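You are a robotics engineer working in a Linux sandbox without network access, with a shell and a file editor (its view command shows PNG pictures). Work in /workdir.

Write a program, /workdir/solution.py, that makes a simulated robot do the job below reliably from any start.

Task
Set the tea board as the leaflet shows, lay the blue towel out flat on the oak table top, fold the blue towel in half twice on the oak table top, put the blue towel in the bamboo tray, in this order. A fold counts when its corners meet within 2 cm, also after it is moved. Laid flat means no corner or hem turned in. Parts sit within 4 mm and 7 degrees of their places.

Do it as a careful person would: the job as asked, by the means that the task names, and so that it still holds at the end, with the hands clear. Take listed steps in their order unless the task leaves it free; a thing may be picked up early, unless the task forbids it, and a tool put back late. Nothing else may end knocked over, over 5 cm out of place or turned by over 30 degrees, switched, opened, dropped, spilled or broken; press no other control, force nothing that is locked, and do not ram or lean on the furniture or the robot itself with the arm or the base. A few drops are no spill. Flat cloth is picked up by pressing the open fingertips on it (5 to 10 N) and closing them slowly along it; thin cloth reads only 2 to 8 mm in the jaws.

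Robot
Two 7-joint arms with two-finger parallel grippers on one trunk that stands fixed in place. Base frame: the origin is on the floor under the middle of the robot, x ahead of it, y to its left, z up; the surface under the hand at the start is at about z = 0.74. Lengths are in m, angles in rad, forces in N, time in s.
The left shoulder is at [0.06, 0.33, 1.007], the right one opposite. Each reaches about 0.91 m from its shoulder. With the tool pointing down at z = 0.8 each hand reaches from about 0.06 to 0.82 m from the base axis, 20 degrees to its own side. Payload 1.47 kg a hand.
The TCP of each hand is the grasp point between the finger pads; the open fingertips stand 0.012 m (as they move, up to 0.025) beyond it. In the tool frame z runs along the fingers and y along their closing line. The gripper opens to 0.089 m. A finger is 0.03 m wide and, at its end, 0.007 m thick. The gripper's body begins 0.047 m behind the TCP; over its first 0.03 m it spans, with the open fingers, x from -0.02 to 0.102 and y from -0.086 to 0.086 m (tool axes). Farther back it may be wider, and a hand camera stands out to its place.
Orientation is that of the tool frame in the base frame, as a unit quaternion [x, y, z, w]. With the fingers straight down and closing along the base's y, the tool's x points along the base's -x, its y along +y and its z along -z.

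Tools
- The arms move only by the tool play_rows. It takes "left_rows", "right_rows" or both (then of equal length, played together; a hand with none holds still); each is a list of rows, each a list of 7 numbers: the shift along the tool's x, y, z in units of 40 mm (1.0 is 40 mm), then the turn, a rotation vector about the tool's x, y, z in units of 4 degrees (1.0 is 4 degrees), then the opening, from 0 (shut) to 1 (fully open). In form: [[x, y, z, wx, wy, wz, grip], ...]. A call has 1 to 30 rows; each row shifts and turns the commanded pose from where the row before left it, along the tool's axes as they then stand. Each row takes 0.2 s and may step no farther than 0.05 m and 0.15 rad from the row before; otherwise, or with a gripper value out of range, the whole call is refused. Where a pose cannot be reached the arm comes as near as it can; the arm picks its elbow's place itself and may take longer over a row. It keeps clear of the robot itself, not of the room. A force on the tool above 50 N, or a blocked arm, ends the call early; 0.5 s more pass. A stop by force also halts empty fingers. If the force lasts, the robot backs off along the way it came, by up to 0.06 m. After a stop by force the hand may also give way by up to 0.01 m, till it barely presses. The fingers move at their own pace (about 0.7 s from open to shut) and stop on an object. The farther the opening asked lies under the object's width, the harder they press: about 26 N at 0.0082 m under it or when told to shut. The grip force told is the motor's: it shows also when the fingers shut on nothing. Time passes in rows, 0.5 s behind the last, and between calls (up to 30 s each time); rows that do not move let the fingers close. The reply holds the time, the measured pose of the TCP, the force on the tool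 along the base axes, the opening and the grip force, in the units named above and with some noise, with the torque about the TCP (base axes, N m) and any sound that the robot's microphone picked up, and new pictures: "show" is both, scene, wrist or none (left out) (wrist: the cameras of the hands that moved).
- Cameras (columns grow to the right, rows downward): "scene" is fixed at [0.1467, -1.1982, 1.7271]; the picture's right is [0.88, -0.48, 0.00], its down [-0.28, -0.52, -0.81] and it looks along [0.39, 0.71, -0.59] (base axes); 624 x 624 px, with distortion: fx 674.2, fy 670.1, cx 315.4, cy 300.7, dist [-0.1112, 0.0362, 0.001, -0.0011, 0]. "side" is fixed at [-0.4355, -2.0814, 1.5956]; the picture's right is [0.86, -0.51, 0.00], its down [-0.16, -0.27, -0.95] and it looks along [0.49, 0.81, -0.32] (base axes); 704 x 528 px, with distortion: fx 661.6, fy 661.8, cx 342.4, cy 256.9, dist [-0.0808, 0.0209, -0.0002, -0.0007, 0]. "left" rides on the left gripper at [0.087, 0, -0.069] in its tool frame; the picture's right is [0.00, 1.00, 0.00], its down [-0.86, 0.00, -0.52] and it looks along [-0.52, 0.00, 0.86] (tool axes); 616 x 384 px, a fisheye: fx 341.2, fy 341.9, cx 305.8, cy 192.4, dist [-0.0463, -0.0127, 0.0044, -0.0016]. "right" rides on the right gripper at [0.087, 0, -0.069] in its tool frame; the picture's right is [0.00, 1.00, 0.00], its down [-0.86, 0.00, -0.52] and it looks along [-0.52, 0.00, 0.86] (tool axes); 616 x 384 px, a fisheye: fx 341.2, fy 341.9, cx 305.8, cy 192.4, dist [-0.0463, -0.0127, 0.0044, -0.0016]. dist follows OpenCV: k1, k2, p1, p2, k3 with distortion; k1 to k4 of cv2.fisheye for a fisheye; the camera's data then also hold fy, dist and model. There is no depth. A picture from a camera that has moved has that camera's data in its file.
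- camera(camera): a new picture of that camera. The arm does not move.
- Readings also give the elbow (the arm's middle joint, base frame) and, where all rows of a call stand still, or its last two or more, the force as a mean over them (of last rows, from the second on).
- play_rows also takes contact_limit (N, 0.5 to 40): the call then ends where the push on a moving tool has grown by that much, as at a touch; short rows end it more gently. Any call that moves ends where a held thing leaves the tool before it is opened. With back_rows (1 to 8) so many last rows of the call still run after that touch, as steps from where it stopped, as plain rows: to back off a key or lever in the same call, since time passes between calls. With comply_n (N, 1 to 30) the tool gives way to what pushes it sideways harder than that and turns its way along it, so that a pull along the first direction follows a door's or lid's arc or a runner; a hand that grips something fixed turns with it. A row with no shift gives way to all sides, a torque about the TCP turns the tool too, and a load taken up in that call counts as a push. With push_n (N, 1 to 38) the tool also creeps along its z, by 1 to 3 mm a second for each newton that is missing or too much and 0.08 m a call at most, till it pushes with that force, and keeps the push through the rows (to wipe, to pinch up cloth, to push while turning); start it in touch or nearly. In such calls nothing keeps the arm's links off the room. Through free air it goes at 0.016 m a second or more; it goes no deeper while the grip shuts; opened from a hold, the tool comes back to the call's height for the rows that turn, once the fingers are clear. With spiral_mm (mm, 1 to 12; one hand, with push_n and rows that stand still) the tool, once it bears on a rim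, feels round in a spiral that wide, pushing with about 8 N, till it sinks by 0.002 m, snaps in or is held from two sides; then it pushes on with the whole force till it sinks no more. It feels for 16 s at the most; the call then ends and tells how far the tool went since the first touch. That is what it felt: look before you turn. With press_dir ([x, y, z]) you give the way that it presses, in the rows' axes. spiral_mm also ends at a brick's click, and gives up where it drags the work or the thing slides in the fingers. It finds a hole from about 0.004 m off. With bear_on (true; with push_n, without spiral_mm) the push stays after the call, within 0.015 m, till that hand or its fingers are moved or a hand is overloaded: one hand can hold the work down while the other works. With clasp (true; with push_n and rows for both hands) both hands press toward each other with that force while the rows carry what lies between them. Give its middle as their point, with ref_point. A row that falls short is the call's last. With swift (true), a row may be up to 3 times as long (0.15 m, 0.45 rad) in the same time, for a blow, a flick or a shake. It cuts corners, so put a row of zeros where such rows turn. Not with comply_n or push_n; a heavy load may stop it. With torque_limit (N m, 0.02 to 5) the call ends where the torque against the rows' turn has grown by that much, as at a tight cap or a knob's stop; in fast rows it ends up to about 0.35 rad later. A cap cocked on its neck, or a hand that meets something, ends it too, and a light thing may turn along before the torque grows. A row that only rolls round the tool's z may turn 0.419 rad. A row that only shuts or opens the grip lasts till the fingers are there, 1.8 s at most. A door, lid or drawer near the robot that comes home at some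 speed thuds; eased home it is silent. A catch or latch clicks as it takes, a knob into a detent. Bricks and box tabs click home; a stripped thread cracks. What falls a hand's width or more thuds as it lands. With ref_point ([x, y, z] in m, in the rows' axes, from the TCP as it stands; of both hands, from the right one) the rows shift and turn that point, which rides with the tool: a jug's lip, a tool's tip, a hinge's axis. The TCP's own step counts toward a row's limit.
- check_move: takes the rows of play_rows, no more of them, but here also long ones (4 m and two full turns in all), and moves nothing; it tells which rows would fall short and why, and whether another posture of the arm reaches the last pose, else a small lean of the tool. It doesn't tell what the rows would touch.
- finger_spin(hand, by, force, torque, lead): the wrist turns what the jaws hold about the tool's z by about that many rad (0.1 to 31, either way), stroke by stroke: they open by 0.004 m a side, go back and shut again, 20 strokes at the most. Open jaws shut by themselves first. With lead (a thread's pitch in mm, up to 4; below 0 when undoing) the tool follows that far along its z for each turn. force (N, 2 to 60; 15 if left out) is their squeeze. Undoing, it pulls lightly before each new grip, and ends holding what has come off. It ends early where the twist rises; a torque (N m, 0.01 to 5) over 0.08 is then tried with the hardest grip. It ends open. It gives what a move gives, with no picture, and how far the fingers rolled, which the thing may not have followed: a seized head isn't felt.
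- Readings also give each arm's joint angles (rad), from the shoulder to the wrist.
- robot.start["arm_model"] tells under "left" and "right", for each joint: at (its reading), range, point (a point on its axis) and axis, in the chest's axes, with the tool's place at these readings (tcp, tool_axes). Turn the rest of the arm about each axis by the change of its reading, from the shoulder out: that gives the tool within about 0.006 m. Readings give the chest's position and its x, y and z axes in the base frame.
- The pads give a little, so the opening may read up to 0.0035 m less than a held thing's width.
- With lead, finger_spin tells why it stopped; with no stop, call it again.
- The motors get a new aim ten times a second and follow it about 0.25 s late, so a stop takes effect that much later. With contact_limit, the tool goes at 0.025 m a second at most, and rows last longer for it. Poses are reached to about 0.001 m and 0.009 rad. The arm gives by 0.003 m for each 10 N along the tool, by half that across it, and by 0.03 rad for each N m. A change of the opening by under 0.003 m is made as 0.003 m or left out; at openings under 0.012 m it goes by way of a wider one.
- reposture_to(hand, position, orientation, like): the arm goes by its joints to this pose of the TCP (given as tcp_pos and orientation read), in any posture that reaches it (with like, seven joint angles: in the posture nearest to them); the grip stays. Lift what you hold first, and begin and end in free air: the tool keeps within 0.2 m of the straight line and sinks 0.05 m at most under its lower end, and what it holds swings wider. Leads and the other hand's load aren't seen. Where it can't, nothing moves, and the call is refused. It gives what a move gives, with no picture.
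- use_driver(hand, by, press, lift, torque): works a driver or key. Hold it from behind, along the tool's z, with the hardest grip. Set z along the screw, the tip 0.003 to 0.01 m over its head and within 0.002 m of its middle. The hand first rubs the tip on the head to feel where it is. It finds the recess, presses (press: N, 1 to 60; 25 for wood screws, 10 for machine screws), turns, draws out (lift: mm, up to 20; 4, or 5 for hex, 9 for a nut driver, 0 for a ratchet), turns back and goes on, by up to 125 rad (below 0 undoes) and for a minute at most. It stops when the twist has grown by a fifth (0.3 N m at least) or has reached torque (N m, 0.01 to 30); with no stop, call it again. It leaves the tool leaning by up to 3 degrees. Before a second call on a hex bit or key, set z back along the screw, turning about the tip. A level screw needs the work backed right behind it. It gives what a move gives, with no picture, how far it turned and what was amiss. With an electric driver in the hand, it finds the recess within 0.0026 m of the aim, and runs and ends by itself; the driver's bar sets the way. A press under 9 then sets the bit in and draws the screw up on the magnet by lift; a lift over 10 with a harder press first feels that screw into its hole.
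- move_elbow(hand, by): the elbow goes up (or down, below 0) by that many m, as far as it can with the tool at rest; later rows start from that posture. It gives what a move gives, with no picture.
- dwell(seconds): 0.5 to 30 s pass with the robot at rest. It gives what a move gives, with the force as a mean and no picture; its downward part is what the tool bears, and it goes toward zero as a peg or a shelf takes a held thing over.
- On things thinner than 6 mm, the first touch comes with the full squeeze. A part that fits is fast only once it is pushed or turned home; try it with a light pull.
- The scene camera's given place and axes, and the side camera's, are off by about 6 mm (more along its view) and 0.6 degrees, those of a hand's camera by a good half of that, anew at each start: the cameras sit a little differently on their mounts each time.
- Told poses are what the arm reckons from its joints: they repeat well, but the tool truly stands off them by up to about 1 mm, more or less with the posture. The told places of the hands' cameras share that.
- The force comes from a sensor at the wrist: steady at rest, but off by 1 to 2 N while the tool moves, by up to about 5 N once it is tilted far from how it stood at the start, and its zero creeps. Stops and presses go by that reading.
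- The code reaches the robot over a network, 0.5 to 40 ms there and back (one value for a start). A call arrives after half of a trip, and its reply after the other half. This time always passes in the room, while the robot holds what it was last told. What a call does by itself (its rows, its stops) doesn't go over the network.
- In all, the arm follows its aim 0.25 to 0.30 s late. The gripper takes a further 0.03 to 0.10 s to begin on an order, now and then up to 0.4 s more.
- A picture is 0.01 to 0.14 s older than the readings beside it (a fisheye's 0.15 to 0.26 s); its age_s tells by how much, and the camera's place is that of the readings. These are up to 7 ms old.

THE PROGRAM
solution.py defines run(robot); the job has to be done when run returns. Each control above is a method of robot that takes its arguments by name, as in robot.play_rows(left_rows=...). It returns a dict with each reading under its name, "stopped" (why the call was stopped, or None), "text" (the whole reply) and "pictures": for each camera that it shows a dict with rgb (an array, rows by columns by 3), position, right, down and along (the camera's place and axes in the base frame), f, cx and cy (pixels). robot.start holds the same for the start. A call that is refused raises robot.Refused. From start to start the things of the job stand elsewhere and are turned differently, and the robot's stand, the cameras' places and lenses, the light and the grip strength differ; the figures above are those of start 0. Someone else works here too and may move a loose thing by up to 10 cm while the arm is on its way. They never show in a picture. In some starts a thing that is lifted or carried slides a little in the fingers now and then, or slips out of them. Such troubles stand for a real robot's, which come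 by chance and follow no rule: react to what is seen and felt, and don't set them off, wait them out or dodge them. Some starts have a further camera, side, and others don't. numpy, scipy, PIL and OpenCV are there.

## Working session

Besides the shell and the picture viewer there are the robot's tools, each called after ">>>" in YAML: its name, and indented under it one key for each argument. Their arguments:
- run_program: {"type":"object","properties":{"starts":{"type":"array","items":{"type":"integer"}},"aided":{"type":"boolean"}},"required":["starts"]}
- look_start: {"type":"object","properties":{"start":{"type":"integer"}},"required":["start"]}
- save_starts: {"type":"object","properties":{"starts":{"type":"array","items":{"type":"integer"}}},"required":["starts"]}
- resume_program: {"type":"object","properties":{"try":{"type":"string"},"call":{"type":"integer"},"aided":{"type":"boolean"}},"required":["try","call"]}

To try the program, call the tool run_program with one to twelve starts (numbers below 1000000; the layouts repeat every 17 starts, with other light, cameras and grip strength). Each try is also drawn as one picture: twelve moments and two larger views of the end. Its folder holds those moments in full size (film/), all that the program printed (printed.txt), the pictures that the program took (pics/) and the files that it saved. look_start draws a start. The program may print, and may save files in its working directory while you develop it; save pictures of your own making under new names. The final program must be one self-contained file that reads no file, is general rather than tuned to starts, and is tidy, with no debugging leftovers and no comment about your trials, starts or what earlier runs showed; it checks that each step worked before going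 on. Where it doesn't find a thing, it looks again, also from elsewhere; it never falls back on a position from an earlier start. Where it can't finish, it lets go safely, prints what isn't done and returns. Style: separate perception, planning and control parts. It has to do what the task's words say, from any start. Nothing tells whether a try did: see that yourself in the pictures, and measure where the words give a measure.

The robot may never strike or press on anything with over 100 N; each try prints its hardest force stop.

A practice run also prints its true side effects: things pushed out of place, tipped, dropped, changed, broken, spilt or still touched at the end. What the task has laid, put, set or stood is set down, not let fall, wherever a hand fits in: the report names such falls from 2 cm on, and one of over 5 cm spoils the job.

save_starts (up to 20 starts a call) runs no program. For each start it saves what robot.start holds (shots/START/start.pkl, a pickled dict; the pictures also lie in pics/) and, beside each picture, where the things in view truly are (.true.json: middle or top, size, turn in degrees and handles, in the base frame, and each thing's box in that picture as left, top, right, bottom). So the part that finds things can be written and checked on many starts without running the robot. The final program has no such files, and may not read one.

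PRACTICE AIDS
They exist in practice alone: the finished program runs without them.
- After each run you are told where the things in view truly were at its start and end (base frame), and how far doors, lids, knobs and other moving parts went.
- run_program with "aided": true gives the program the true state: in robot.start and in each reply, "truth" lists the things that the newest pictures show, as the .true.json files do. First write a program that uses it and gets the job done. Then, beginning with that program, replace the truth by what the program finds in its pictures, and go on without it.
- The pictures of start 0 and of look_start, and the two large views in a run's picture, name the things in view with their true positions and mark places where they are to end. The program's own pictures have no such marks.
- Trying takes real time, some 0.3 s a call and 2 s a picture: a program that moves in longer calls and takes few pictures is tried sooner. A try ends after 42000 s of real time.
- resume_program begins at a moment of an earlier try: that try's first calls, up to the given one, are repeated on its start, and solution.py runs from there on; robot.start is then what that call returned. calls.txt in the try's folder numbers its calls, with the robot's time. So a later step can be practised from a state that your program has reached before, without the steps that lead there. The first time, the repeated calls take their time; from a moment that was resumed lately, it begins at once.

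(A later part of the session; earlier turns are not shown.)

```bash
cd /workdir; grep -E "^(14[3-9]|15[0-6]|19[89]|20[0-9]|21[0-2]) " runs/028_start462/trace.txt | sed -E 's/ M\[[^]]*\] ff[0-9]+//g; s/ F\[[^]]*\]//g' | cut -c1-330; grep -E "TAKE False" runs/028_start462/log.txt | cut -c1-170
```

```text
143 camera pics/172_right.png look/view_of/view
144 t=255.0 real=1653 take/approach/travel  | l [0.2071, 0.3156, 0.8883] op0.0477 q -0.3 -1.5 0.4 3.1 0.4 1.5 1.4 | r [0.2261, 0.0566, 0.8872] op0.0483 q -0.4 -0.8 1.4 2.3 0.9 1.1 2.0
145 t=256.6 real=1657 approach/travel/raise_elbow  | r [0.2264, 0.0562, 0.8872] op0.0483 q 0.1 -0.1 1.1 2.4 0.1 0.8 2.6
146 t=258.6 real=1661 taken/take/approach  | l [0.2104, 0.2748, 0.8329] op0.0477 q 1.1 -1.8 -1.0 3.2 -1.1 1.8 2.8 | r [0.2234, 0.096, 0.8335] op0.0483 q 0.2 0.3 1.0 2.3 -0.4 0.8 3.0
147 camera pics/177_right.png still_there/<genexpr>/view
148 camera pics/178_left.png still_there/<genexpr>/view
149 t=259.5 real=1667 g/pinch/touch_down  | l [0.2116, 0.2745, 0.8199] op0.0477 q 1.2 -2.0 -1.2 3.2 -1.2 2.0 2.8 | r [0.2229, 0.0947, 0.8122] op0.0483 q 0.3 0.3 0.9 2.3 -0.5 0.7 3.1 !! left hand out of reach, approached as far as the arm can: row 1 (row 1: joint 2, 4 at its end (1 is at the shoulder); short by 0.007 m and 0.0 ra
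150 t=260.3 real=1669 pinch/touch_down/raise_elbow  | l [0.2114, 0.2748, 0.8198] op0.0477 q 1.2 -2.0 -1.2 3.2 -1.2 2.0 2.8
151 t=261.5 real=1671 pinch/touch_down/_rejoin  | l [0.2126, 0.2742, 0.8164] op0.0477 q 1.2 -2.0 -1.3 3.2 -1.3 2.0 2.8 | r [0.223, 0.0959, 0.812] op0.0483 q 0.4 0.3 0.9 2.3 -0.4 0.7 3.0 !! left hand out of reach, approached as far as the arm can: row 3 (row 3: joint 2, 4 at its end (1 is at the shoulder); short by 0.004 m and 0.
152 t=263.0 real=1675 take/let_go/jaws  | l [0.2125, 0.2743, 0.8164] op0.0507 q 1.2 -2.0 -1.3 3.2 -1.3 2.0 2.8 | r [0.2229, 0.0958, 0.8119] op0.0483 q 0.4 0.3 0.9 2.3 -0.4 0.7 3.0
153 t=264.4 real=1678 taken/take/let_go  | l [0.2124, 0.274, 0.8868] op0.0507 q 1.3 -1.7 -0.8 3.0 -0.8 1.8 2.9 | r [0.2238, 0.0954, 0.8821] op0.0483 q 0.2 0.1 1.0 2.2 -0.2 0.8 2.8
154 t=270.0 real=1689 look/view_of/travel  | l [0.3602, 0.5433, 1.0194] op0.0507 q 1.2 -1.5 -0.9 2.1 -1.1 2.1 2.0 | r [0.2758, 0.0696, 1.0831] op0.0885 q 0.8 -0.5 0.3 2.4 0.3 0.6 -0.2
155 t=272.1 real=1695 view_of/travel/raise_elbow  | l [0.3608, 0.543, 1.0198] op0.0507 q -0.3 -0.4 -0.3 2.3 -0.1 1.3 1.1
156 camera pics/187_right.png look/view_of/view
198 camera pics/233_right.png look/view_of/view
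199 t=355.6 real=2059 take/approach/travel  | l [0.3321, 0.1889, 0.887] op0.0480 q -0.4 -0.7 0.9 2.7 0.6 1.0 2.2 | r [0.5792, 0.1743, 0.9032] op0.0477 q 0.6 1.1 0.4 0.6 -0.4 1.4 0.6 !! right hand out of reach, approached as far as the arm can: row 9 (row 9: the arm is stretched; short by 0.023 m and 0.07 rad)
200 t=356.4 real=2061 approach/travel/raise_elbow  | r [0.5797, 0.1744, 0.9045] op0.0477 q 0.6 1.1 0.4 0.6 -0.4 1.4 0.6
201 t=357.8 real=2064 approach/travel/_rejoin  | l [0.3358, 0.2315, 0.9034] op0.0483 q -0.5 -0.8 0.8 2.7 0.6 1.1 2.1 | r [0.5749, 0.1739, 0.9095] op0.0477 q 0.6 1.0 0.4 0.7 -0.4 1.4 0.6
202 t=359.3 real=2069 take/approach/travel  | l [0.3332, 0.1901, 0.8879] op0.0480 q -0.5 -0.8 0.9 2.7 0.6 1.0 2.2 | r [0.5788, 0.1747, 0.9042] op0.0477 q 0.7 1.2 0.4 0.5 -0.4 1.5 0.6 !! right hand out of reach, approached as far as the arm can: row 1 (row 1: the arm is stretched; short by 0.022 m and 0.07 rad)
203 t=360.2 real=2070 approach/travel/raise_elbow  | r [0.5789, 0.1747, 0.9042] op0.0477 q 0.7 1.2 0.4 0.5 -0.4 1.5 0.6
204 t=362.3 real=2075 approach/travel/_rejoin  | l [0.3354, 0.2308, 0.9032] op0.0480 q -0.5 -0.8 0.8 2.7 0.6 1.1 2.1 | r [0.5757, 0.1741, 0.9095] op0.0477 q 0.6 1.0 0.4 0.7 -0.4 1.4 0.6
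205 t=363.9 real=2078 take/approach/travel  | l [0.3327, 0.1891, 0.8879] op0.0480 q -0.5 -0.8 0.9 2.7 0.6 1.1 2.2 | r [0.5797, 0.1762, 0.9044] op0.0477 q 0.7 1.2 0.4 0.4 -0.4 1.5 0.5 !! right hand out of reach, approached as far as the arm can: row 1 (row 1: the arm is stretched; short by 0.022 m and 0.07 rad)
206 t=365.4 real=2081 approach/travel/unwind  | l [0.3329, 0.19, 1.0401] op0.0480 q -0.5 -0.8 0.7 2.3 0.4 1.5 2.3
207 t=366.5 real=2084 approach/travel/unwind  | l [0.3465, 0.2593, 1.0401] op0.0480 q -0.5 -0.8 0.5 2.4 0.4 1.5 2.1
208 t=368.0 real=2087 travel/unwind/reposture  | l [0.3601, 0.3304, 1.0399] op0.0480 q -0.0 -0.6 0.0 2.4 0.0 1.4 2.3
209 t=368.8 real=2089 approach/travel/unwind  | r [0.5781, 0.174, 0.9147] op0.0477 q 0.7 1.2 0.4 0.4 -0.4 1.5 0.5 !! right hand out of reach, approached as far as the arm can: row 1 (row 1: the arm is stretched; short by 0.023 m and 0.0 rad)
210 t=369.7 real=2091 travel/unwind/raise_elbow  | r [0.5777, 0.1741, 0.9147] op0.0477 q 0.7 1.2 0.4 0.4 -0.3 1.5 0.5
211 t=371.1 real=2094 travel/unwind/_rejoin  | r [0.5803, 0.1749, 0.9038] op0.0477 q 0.7 1.2 0.4 0.5 -0.3 1.5 0.5
212 t=371.9 real=2096 approach/travel/unwind  | r [0.579, 0.174, 0.9147] op0.0477 q 0.7 1.2 0.4 0.4 -0.3 1.5 0.5 !! right hand out of reach, approached as far as the arm can: row 1 (row 1: the arm is stretched; short by 0.023 m and 0.0 rad)
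  TAKE False turn 0.02 merit 0.025 {'right': ([0.212, 0.095], 3, -4.65), 'left': ([0.199, 0.275], 3, 4.76)}
  TAKE False turn 0.01 merit 0.021 {'right': ([0.212, 0.095], 5, -4.62), 'left': ([0.198, 0.275], 0, 4.71)}
  TAKE False turn 0.01 merit 0.018 {'right': ([0.212, 0.095], 6, -4.6), 'left': ([0.198, 0.273], 0, 4.71)}
  TAKE False turn -1.44 merit 0.002 {'right': ([0.557, 0.172], 104, -2.9), 'left': ([0.363, 0.181], 40, 5.4)}
  TAKE False turn -1.43 merit 0.005 {'right': ([0.552, 0.17], 103, -2.91), 'left': ([0.361, 0.18], 39, 5.39)}
  TAKE False turn -1.43 merit 0.003 {'right': ([0.553, 0.17], 103, -2.92), 'left': ([0.362, 0.18], 34, 5.31)}
  TAKE False turn 0.48 merit 0.029 {'left': ([0.694, 0.191], 105, 3.4)}
  TAKE False turn 1.74 merit 0.029 {'left': ([0.33, 0.053], 159, 1.2)}
```

```bash
cd /workdir; ls; wc -l parts/*.py dev/*.py | tail -80; cat build.sh
```

```text
build.sh
dev
parts
pics
rep
runs
shots
solution.py
start0
    15 parts/00_head.py
    87 parts/10_geometry.py
    72 parts/20_view.py
   262 parts/22_tea_sight.py
    90 parts/24_table_sight.py
    61 parts/25_tray_sight.py
   190 parts/26_cloth_sight.py
   152 parts/40_plan.py
   415 parts/44_cloth_plan.py
   127 parts/50_control.py
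    55 parts/60_station.py
   290 parts/70_tea.py
   139 parts/75_cloth_hands.py
   220 parts/80_towel.py
    24 dev/ana13.py
    31 dev/base0.py
    23 dev/cam.py
    36 dev/cfeat.py
    10 dev/close.py
    25 dev/dbg.py
    21 dev/ears.py
    37 dev/exp1.py
     9 dev/exp10.py
    17 dev/exp11.py
     9 dev/exp12.py
    26 dev/exp13.py
    41 dev/exp14.py
    72 dev/exp15.py
    44 dev/exp16.py
    33 dev/exp17.py
    54 dev/exp18.py
    10 dev/exp2.py
    25 dev/exp3.py
    41 dev/exp4.py
   179 dev/exp5.py
   240 dev/exp6.py
    33 dev/exp7.py
    55 dev/exp8.py
    31 dev/exp9.py
    17 dev/folds.py
    24 dev/frames.py
    20 dev/hems.py
    16 dev/jumps.py
    19 dev/kites.py
    46 dev/lib.py
    16 dev/maps.py
    75 dev/mock.py
    13 dev/mont.py
    13 dev/moves.py
    18 dev/plaid.py
    31 dev/plancheck.py
    13 dev/stage.py
    38 dev/states.py
    17 dev/sum.py
    14 dev/tags.py
    16 dev/tr.py
   112 dev/wrap.py
  3819 total
#!/bin/bash
# usage: build.sh dev/expN.py
cd /workdir && cat parts/*.py dev/wrap.py "$@" > solution.py && python3 -c "import ast;ast.parse(open('solution.py').read())" && wc -l solution.py
```

```bash
cd /workdir; cat parts/80_towel.py
```

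```text
# ---------------------------------------------------------------- the job: the towel

class Towel:
    """Spreads the towel, folds it twice and lays it in the tray. The right hand does the looking."""

    LOOKOUTS = ((0.42, 0.16), (0.4, -0.2), (0.3, 0.2), (0.55, 0.1), (0.45, -0.45))
    ROUNDS, SPREADS, STROKES = 6, 40, 4
    DEPTH = 0.036
    FIRST = 0.044
    SECOND = [(0.018, 0.072), (0.075, 0.05)]
    SLANT = 0.2
    HOVER = 0.006

    def __init__(self, station, tea):
        self.station, self.arms, self.tea, self.z = station, station.arms, tea, station.z
        self.hands = ClothHands(station)
        self.cloth = self.tray = self.around = None
        self.place = tea.towel[:, :2].mean(0) if len(tea.towel) else np.array(self.LOOKOUTS[0])
        self.creases = []           # place and way of those that the last pinches have left
        self.spine = 0.0            # the way that the first fold faces
        self.wall = self.stower = None
        self.misses = 0

    def run(self):
        self.look()
        for _ in range(self.ROUNDS):
            self.spread()
            if self.fold_once() and self.fold_again() and self.stow():
                return
            self.loosen()
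        raise Unfinished("the towel is not folded in the tray")

    # -- looking

    def view_of(self, place):
        """A picture from high over a place, with the left hand out of it."""
        out = place - SHOULDER["right"][:2]
        slope = 1.6 * max(0.0, norm(out) - 0.72)
        pose = looking_at(at(place - 0.07 * unit(out), self.z), 0.45, angle_of(out) - math.pi, 0.6 + slope)
        aside = np.array([0.36, np.clip(place[1] + 0.36, 0.45, 0.65), self.z + 0.28])
        self.station.travel({"right": pose, "left": Pose(aside, allowed_yaw("left", aside, self.arms.pose("left").yaw))},
                            {"right": MAX_OPENING}, rest=2, ceiling=0.15)
        view = self.station.view("right")
        self.station.table.add(view, self.z)
        return view

    def find_tray(self):
        for place in ([] if self.tray is None else [self.tray.middle]) + [np.array(place) for place in self.LOOKOUTS]:
            found = find_tray(self.view_of(place), self.z)
            if found:
                self.tray = found
                return
        raise Unfinished("the tray was not found")

    def look(self, height=0.0):
        """Finds the towel, whose edges are at some height; the tray and the free room are brought up to date as well."""
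        lookouts = iter(self.LOOKOUTS)
        for _ in range(len(self.LOOKOUTS) + 3):
            view = self.view_of(self.place)
            cloth = Cloth(view, self.z + height, self.place)
            moved, self.place = norm(cloth.middle - self.place), cloth.middle
            if cloth.whole or (cloth.found and moved < 0.02):
                break
            if not cloth.found:
                self.place = np.array(next(lookouts, self.LOOKOUTS[0]))
        if not cloth.found:
            raise Unfinished("the towel was not found")
        if self.tray is None or fit_tray(view, self.tray, self.z).quality < 0.6:
            self.tray = find_tray(view, self.z) or self.tray
        if self.tray is None:
            self.find_tray()
        self.station.table.add_under(cloth.grid[cloth.mask][::5])
        self.tea.towel = np.zeros((0, 3))
        self.cloth = cloth
        self.around = Surroundings(self.station.table, self.tea.board, self.tray, self.tea.clutter(), self.z)

    def still_there(self, grasp):
        """Whether the hands, over their holds, see the towel where it was."""
        radius, leeway = (0.14 if self.cloth.frame else 0.045), (0.008 if self.cloth.is_open() else 0.018)
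        return all(self.cloth.moved(self.station.view(hand), hold.point, radius, self.z) < leeway
                   for hand, hold in grasp.holds.items())

    # -- handling

    def take(self, grasp):
        """Pinches the towel; if that fails, looks at it again."""
        if self.hands.approach(grasp) and self.still_there(grasp):
            if self.hands.pinch(grasp):
                self.misses = 0
                return True
            self.hands.let_go()
            self.creases += [(hold.point, hold.inward) for hold in grasp.holds.values()]
        self.misses += 1
        self.look()
        return False

    def hang_and_lay(self, grasp, lay, speed, taut=False):
        """Lays the held towel down, still holding it. True if it went as planned."""
        hands = self.hands
        if not hands.hang(lay, grasp.turn, speed):
            return False
        if taut:
            hands.stretch(SIDE - 0.02)
        return hands.holding() == hands.hands and hands.lay_down(lay, speed)

    def put_down(self, lay):
        """Lets go of the towel, after bringing it down on the table if it is not there yet."""
        hands = self.hands
        if len(hands.holding()) == 1 < len(hands.hands):
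            hands.hands = hands.holding()
            empty = OTHER[hands.hands[0]]
            self.station.travel({empty: self.station.home(empty, hands.ASIDE)})
            if hands.middle()[2] > self.z + 0.2:
                lay = plan_tip_lay(self.around, hands.hands[0]) or lay
                hands.lay_down(lay, 0.2)
        hands.set_down(lay.middle)
        self.creases = [(hands.tips(hand)[:2], lay.way + math.pi) for hand in hands.hands]
        self.place = lay.middle
        hands.let_go(lay.way)

    def lay_anew(self, *planners):
        """Hangs the towel up and lays it down as the first planner that finds a way says."""
        depth = self.DEPTH + 0.007 * (self.misses % 3)
        plan = next(filter(None, (planner(self.cloth, self.around, self.hands.yaws(), depth) for planner in planners)), None)
        if plan is None:
            raise Unfinished("the towel lies where it cannot be taken")
        if not self.take(plan[0]):
            return False
        self.hang_and_lay(*plan, speed=0.2, taut=len(plan[0].holds) == 2)
        self.put_down(plan[1])
        self.look()
        return True

    def smooth(self, leeway):
        """Makes one stroke, as that may shift the towel; False if there is none to make."""
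        strokes = [crease_stroke(self.cloth.frame, *crease) for crease in self.creases] + corner_strokes(self.cloth.frame, leeway)
        for stroke in strokes:
            self.creases = self.creases[1:]
            grasp = plan_stroke(stroke, self.around, self.hands.yaws())
            if grasp and self.hands.approach(grasp, shut=True):
                self.hands.smooth(grasp)
                self.look()
                return True
        return False

    # -- the steps

    def spread(self):
        """Lays the towel anew until it lies open, then smooths it. Where that gets no further,
        it is hung from one tip."""
        best, stalled, strokes, leeway = 0.0, 0.0, 0, 0.0075
        others = itertools.cycle((plan_one_hand_spread, plan_unfold))
        for _ in range(self.SPREADS):
            cloth = self.cloth
            if cloth.is_open() and strokes < self.STROKES and self.smooth(leeway):
                strokes += 1
                continue
            if cloth.is_flat(leeway):
                return
            if not self.misses:
                stalled = 0.0 if cloth.area > best + 0.004 else stalled + (0.5 if cloth.area > 0.8 * SIDE ** 2 else 1.0)
                best = max(best, cloth.area)
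            planners = [plan_two_hand_spread, plan_one_hand_spread, plan_unfold]
            if stalled >= 2 or self.misses >= 3:
                planners, best, stalled = [next(others)] + planners, 0.0, 0.0
            if self.lay_anew(*planners):
                strokes, leeway = 0, min(0.0105, leeway + 0.001 * cloth.is_open())
        raise Unfinished("the towel did not come flat")

    def loosen(self):
        """Undoes a fold that is not good enough, or moves an open towel that could not be folded where it lay."""
        for _ in range(3):
            first = plan_two_hand_spread if self.cloth.is_open() else plan_unfold
            if self.lay_anew(first, plan_one_hand_spread, plan_unfold):
                return

    def fold_once(self):
        for _ in range(3):
            plan = self.cloth.is_open() and not self.creases and plan_first_fold(self.cloth, self.around, self.hands.yaws(), self.FIRST)
            if plan and self.take(plan[0]):
                done = self.hang_and_lay(*plan, speed=0.11)
                self.put_down(plan[1])
                self.spine = plan[1].way
                self.look(0.002)
                return done and self.is_folded(SIDE, SIDE / 2)
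        return False

    def fold_again(self):
        """Makes the second fold on the table, and leaves it leaning against a wall of the tray."""
        for _ in range(3):
            plan = self.is_folded(SIDE, SIDE / 2) and plan_second_fold(
                self.cloth, self.spine, self.around, self.hands.yaws(), self.tray, self.SECOND, self.SLANT)
            if plan and self.take(plan[2]):
                grasp, lay, _, self.wall = plan
                self.stower, = grasp.holds
                done = (self.hands.shift_grip(grasp, self.HOVER) and self.hang_and_lay(grasp, lay, speed=0.11)
                        and self.hands.draw(self.wall, self.wall.way_onto(), [FOLD_LEAN] * 3))
                yaw = self.arms.pose(self.stower).yaw
                self.put_down(lay)
                self.place, self.stow_yaw = self.wall.foot - SIDE / 4 * heading(self.wall.way), yaw
                self.look(0.004)
                return done and self.is_folded(SIDE / 2, SIDE / 2)
        return False

    def stow(self):
        hands, wall, hand = self.hands, self.wall, self.stower
        over = wall.scoop_pose(wall.way_under()[0] + self.z * UP, self.stow_yaw, wall.SCOOP_OPENING)
        done = self.station.travel({hand: over, OTHER[hand]: self.station.home(OTHER[hand], hands.ASIDE)},
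                                   {hand: wall.SCOOP_OPENING}, rest=1, ceiling=0.15)
        if done:
            self.station.view(hand)
            done = hands.scoop(hand, wall) and hands.draw(wall, wall.way_in(), (0.7, 0.6, 0.5))
            hands.let_go(wall.way)
        self.place = self.tray.middle
        self.look(TRAY_FLOOR + 0.004)
        return done and self.is_folded(SIDE / 2, SIDE / 2) and self.tray.beyond(self.cloth.outline).max() < 0

    def is_folded(self, length, width):
        return self.cloth.misfit(length, width) < 0.02
```

```bash
cd /workdir; cat parts/75_cloth_hands.py
```

```text
# ---------------------------------------------------------------- control: hands on the towel

class ClothHands:
    """Pinches the towel with one hand or two, moves it by the fingertips and lets go of it."""

    EMPTY = 0.0007          # jaws that close to less than this hold nothing
    FIRM = 0.0013           # and to less than this, too little
    ASIDE = 0.22            # how far outward a hand waits that has nothing to do

    def __init__(self, station):
        self.station, self.arms, self.z = station, station.arms, station.z
        self.hands = []

    def tips(self, hand):
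        pose = self.arms.pose(hand)
        return pose.p + TIP * pose.axes[:, 2]

    def middle(self):
        return np.mean([self.tips(hand) for hand in self.hands], axis=0)

    def yaws(self):
        return {hand: self.arms.pose(hand).yaw for hand in SHOULDER}

    def holding(self):
        return [hand for hand in self.hands if self.arms.opening(hand) > self.EMPTY]

    def approach(self, grasp, shut=False):
        """Brings the hands over their holds; a hand that has none gets out of the way."""
        poses = {hand: hold.pose(grasp.yaws[hand], self.z).shifted(0.07 * UP) for hand, hold in grasp.holds.items()}
        openings = {hand: 0.0 if shut else hold.opening for hand, hold in grasp.holds.items()}
        if len(poses) == 1:
            other = OTHER[next(iter(poses))]
            return self.station.travel({**poses, other: self.station.home(other, self.ASIDE)}, openings, rest=1, ceiling=0.15)
        across = poses["left"].p - poses["right"].p
        more = unit(across) * max(0.0, 0.26 - norm(across)) / 2 + 0.055 * UP
        wide = {"left": poses["left"].shifted(more), "right": poses["right"].shifted(more * [-1, -1, 1])}
        return self.station.travel(wide, openings, ceiling=0.15) and \
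            self.arms.move({hand: [pose] for hand, pose in poses.items()}, speed=0.15, rest=1)

    def touch_down(self, poses):
        """Lowers the hands to poses in which the fingertips would be on the table; False if something is in the way."""
        self.hands = list(poses)
        if not self.arms.move({hand: [pose.shifted(0.028 * UP)] for hand, pose in poses.items()}, speed=0.12):
            return False
        self.arms.move({hand: [pose.shifted(0.004 * UP)] for hand, pose in poses.items()}, speed=0.025, contact_limit=8)
        return all(self.arms.pose(hand).p[2] < pose.p[2] + 0.018 for hand, pose in poses.items())

    def pinch(self, grasp):
        """Presses the open fingertips down and shuts them slowly; True if every hand has cloth."""
        if not self.touch_down({hand: hold.pose(grasp.yaws[hand], self.z) for hand, hold in grasp.holds.items()}):
            return False
        hold = max(grasp.holds.values(), key=lambda hold: hold.opening)
        self.arms.move({hand: [self.arms.pose(hand)] for hand in self.hands}, rest=3, push_n=7)
        self.arms.jaws(dict.fromkeys(self.hands, 0.0), rows=round(hold.opening / 0.0068), before=2, after=1, push_n=7)
        return all(self.FIRM < self.arms.opening(hand) and self.tips(hand)[2] < self.z + 0.018 for hand in self.hands)

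    def shift_grip(self, grasp, height):
        """Lets go of a pinched ridge, which stays standing, and takes it at another place, with
        the fingertips at some height over the table."""
        (hand, hold), = grasp.holds.items()
        pose = hold.pose(grasp.yaws[hand], self.z)
        self.arms.jaws({hand: 0.025}, rows=2, shift=0.004 * UP)
        self.arms.go(hand, self.arms.pose(hand).shifted(0.04 * UP), speed=0.1)
        if not height:
            return self.arms.go(hand, pose.shifted(0.045 * UP), opening=hold.opening, speed=0.1, rest=1) and self.pinch(grasp)
        return (self.arms.go(hand, pose.shifted(0.045 * UP), opening=hold.opening, speed=0.1, rest=1)
                and self.arms.go(hand, pose.shifted(height * UP), speed=0.05)
                and self.arms.jaws({hand: 0.0}, rows=6, after=2) and self.arms.opening(hand) > self.FIRM)

    def scoop(self, hand, wall):
        """Slips the lower finger under the spine that rests on a wall, and shuts the upper one on it."""
        self.hands, yaw = [hand], self.arms.pose(hand).yaw
        way = wall.way_under() + self.z * UP
        poses = [wall.scoop_pose(tip, yaw, wall.SCOOP_OPENING) for tip in way]
        return (self.arms.go(hand, poses[1], speed=0.08) and self.arms.go(hand, *poses[2:], speed=0.025, contact_limit=6)
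                and self.arms.jaws({hand: 0.0}, rows=7, after=2, shift=wall.scoop_pose(way[-1], yaw, 0.004).p - poses[-1].p)
                and self.arms.opening(hand) > self.FIRM)

    def smooth(self, grasp):
        """Presses the shut fingertips on the cloth and opens them, which draws out a crease."""
        (hand, hold), = grasp.holds.items()
        if self.touch_down({hand: middle_hold(hold.point, hold.inward, 0.0).pose(grasp.yaws[hand], self.z)}):
            self.arms.jaws({hand: hold.opening}, rows=round(hold.opening / 0.008), before=3, after=1, push_n=5)
        self.arms.go(hand, self.arms.pose(hand).shifted(0.06 * UP), speed=0.1)
        self.hands = []

    def carry(self, way, turns=None, leans=None, slack=0.0, speed=0.2, **options):
        """Takes the point between the fingertips along a way; turns and leans, if given, are the
        hands' at each stop. True if it got there with the cloth in all hands."""
        paths = {}
        for hand in self.hands:
            offset, yaw = (self.tips(hand) - self.middle())[:2], self.arms.pose(hand).yaw
            paths[hand] = [fingertips_at(hand, place + at(turned(offset - slack / 2 * unit(offset), turn), 0.0), yaw + turn, lean)
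                           for place, turn, lean in zip(way, turns or [0.0] * len(way), leans or [(0, 0)] * len(way))]
        return self.arms.move(paths, speed=speed, **options) and self.holding() == self.hands

    def stretch(self, most):
        """Draws the hands apart until the cloth is taut."""
        apart = norm(self.tips("left") - self.tips("right"))
        if apart < most - 0.004:
            self.carry([self.middle()], slack=apart - most, speed=0.014, contact_limit=2.5)

    def hang(self, lay, turn, speed):
        """Lifts the cloth and turns it on the way to the start of the lay."""
        start, first = self.middle(), lay.track()[0] + self.z * UP
        high = at(lay.middle if lay.length > 0.75 * SIDE else start, first[2])
        rise = [start + 0.04 * UP, at((2 * start + high) / 3, self.z + 0.62 * (high[2] - self.z)), high]
        shares = (0.25, 0.5, 0.75, 1.0)
        return self.carry(rise + [high + share * (first - high) for share in shares],
                          [0, 0, 0] + [share * turn for share in shares], [(0, 0)] * 6 + [lay.slant],
                          slack=0.003, speed=speed, rest=2)

    def lay_down(self, lay, speed):
        return self.carry(lay.track() + self.z * UP, leans=lay.leans(), slack=0.004, speed=speed, rest=1)

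    def draw(self, wall, way, leans):
        """Draws the held spine along a way toward a wall of the tray, or over it."""
        return self.carry(way + self.z * UP, leans=[wall.lean(angle) for angle in leans], speed=0.08, rest=1)

    def set_down(self, place):
        """Brings held cloth down on the table as it comes, as near to a place as the arms allow."""
        for share in (1.0, 0.5, 0.0):
            here = self.middle()
            over = here + share * (at(place, min(here[2], self.z + 0.22)) - here)
            if here[2] > self.z + 0.035 and self.holding():
                self.hands = self.holding()
                self.carry([over, at(over, self.z + 0.025)], speed=0.12)

    def let_go(self, way=None):
        """Opens the jaws and lifts them, drawing them off the cloth along a way."""
        away = np.zeros(2) if way is None else heading(way)
        self.arms.jaws(dict.fromkeys(self.hands, 0.05 if way is None else 0.03), rows=2)
        poses = {hand: self.arms.pose(hand) for hand in self.hands}
        self.arms.move({hand: [fingertips_at(hand, self.tips(hand) + by, pose.yaw, pose.lean)
                               for by in (at(0.03 * away, 0.018), at(0.035 * away, 0.07))]
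                        for hand, pose in poses.items()}, speed=0.1)
        self.hands = []
```

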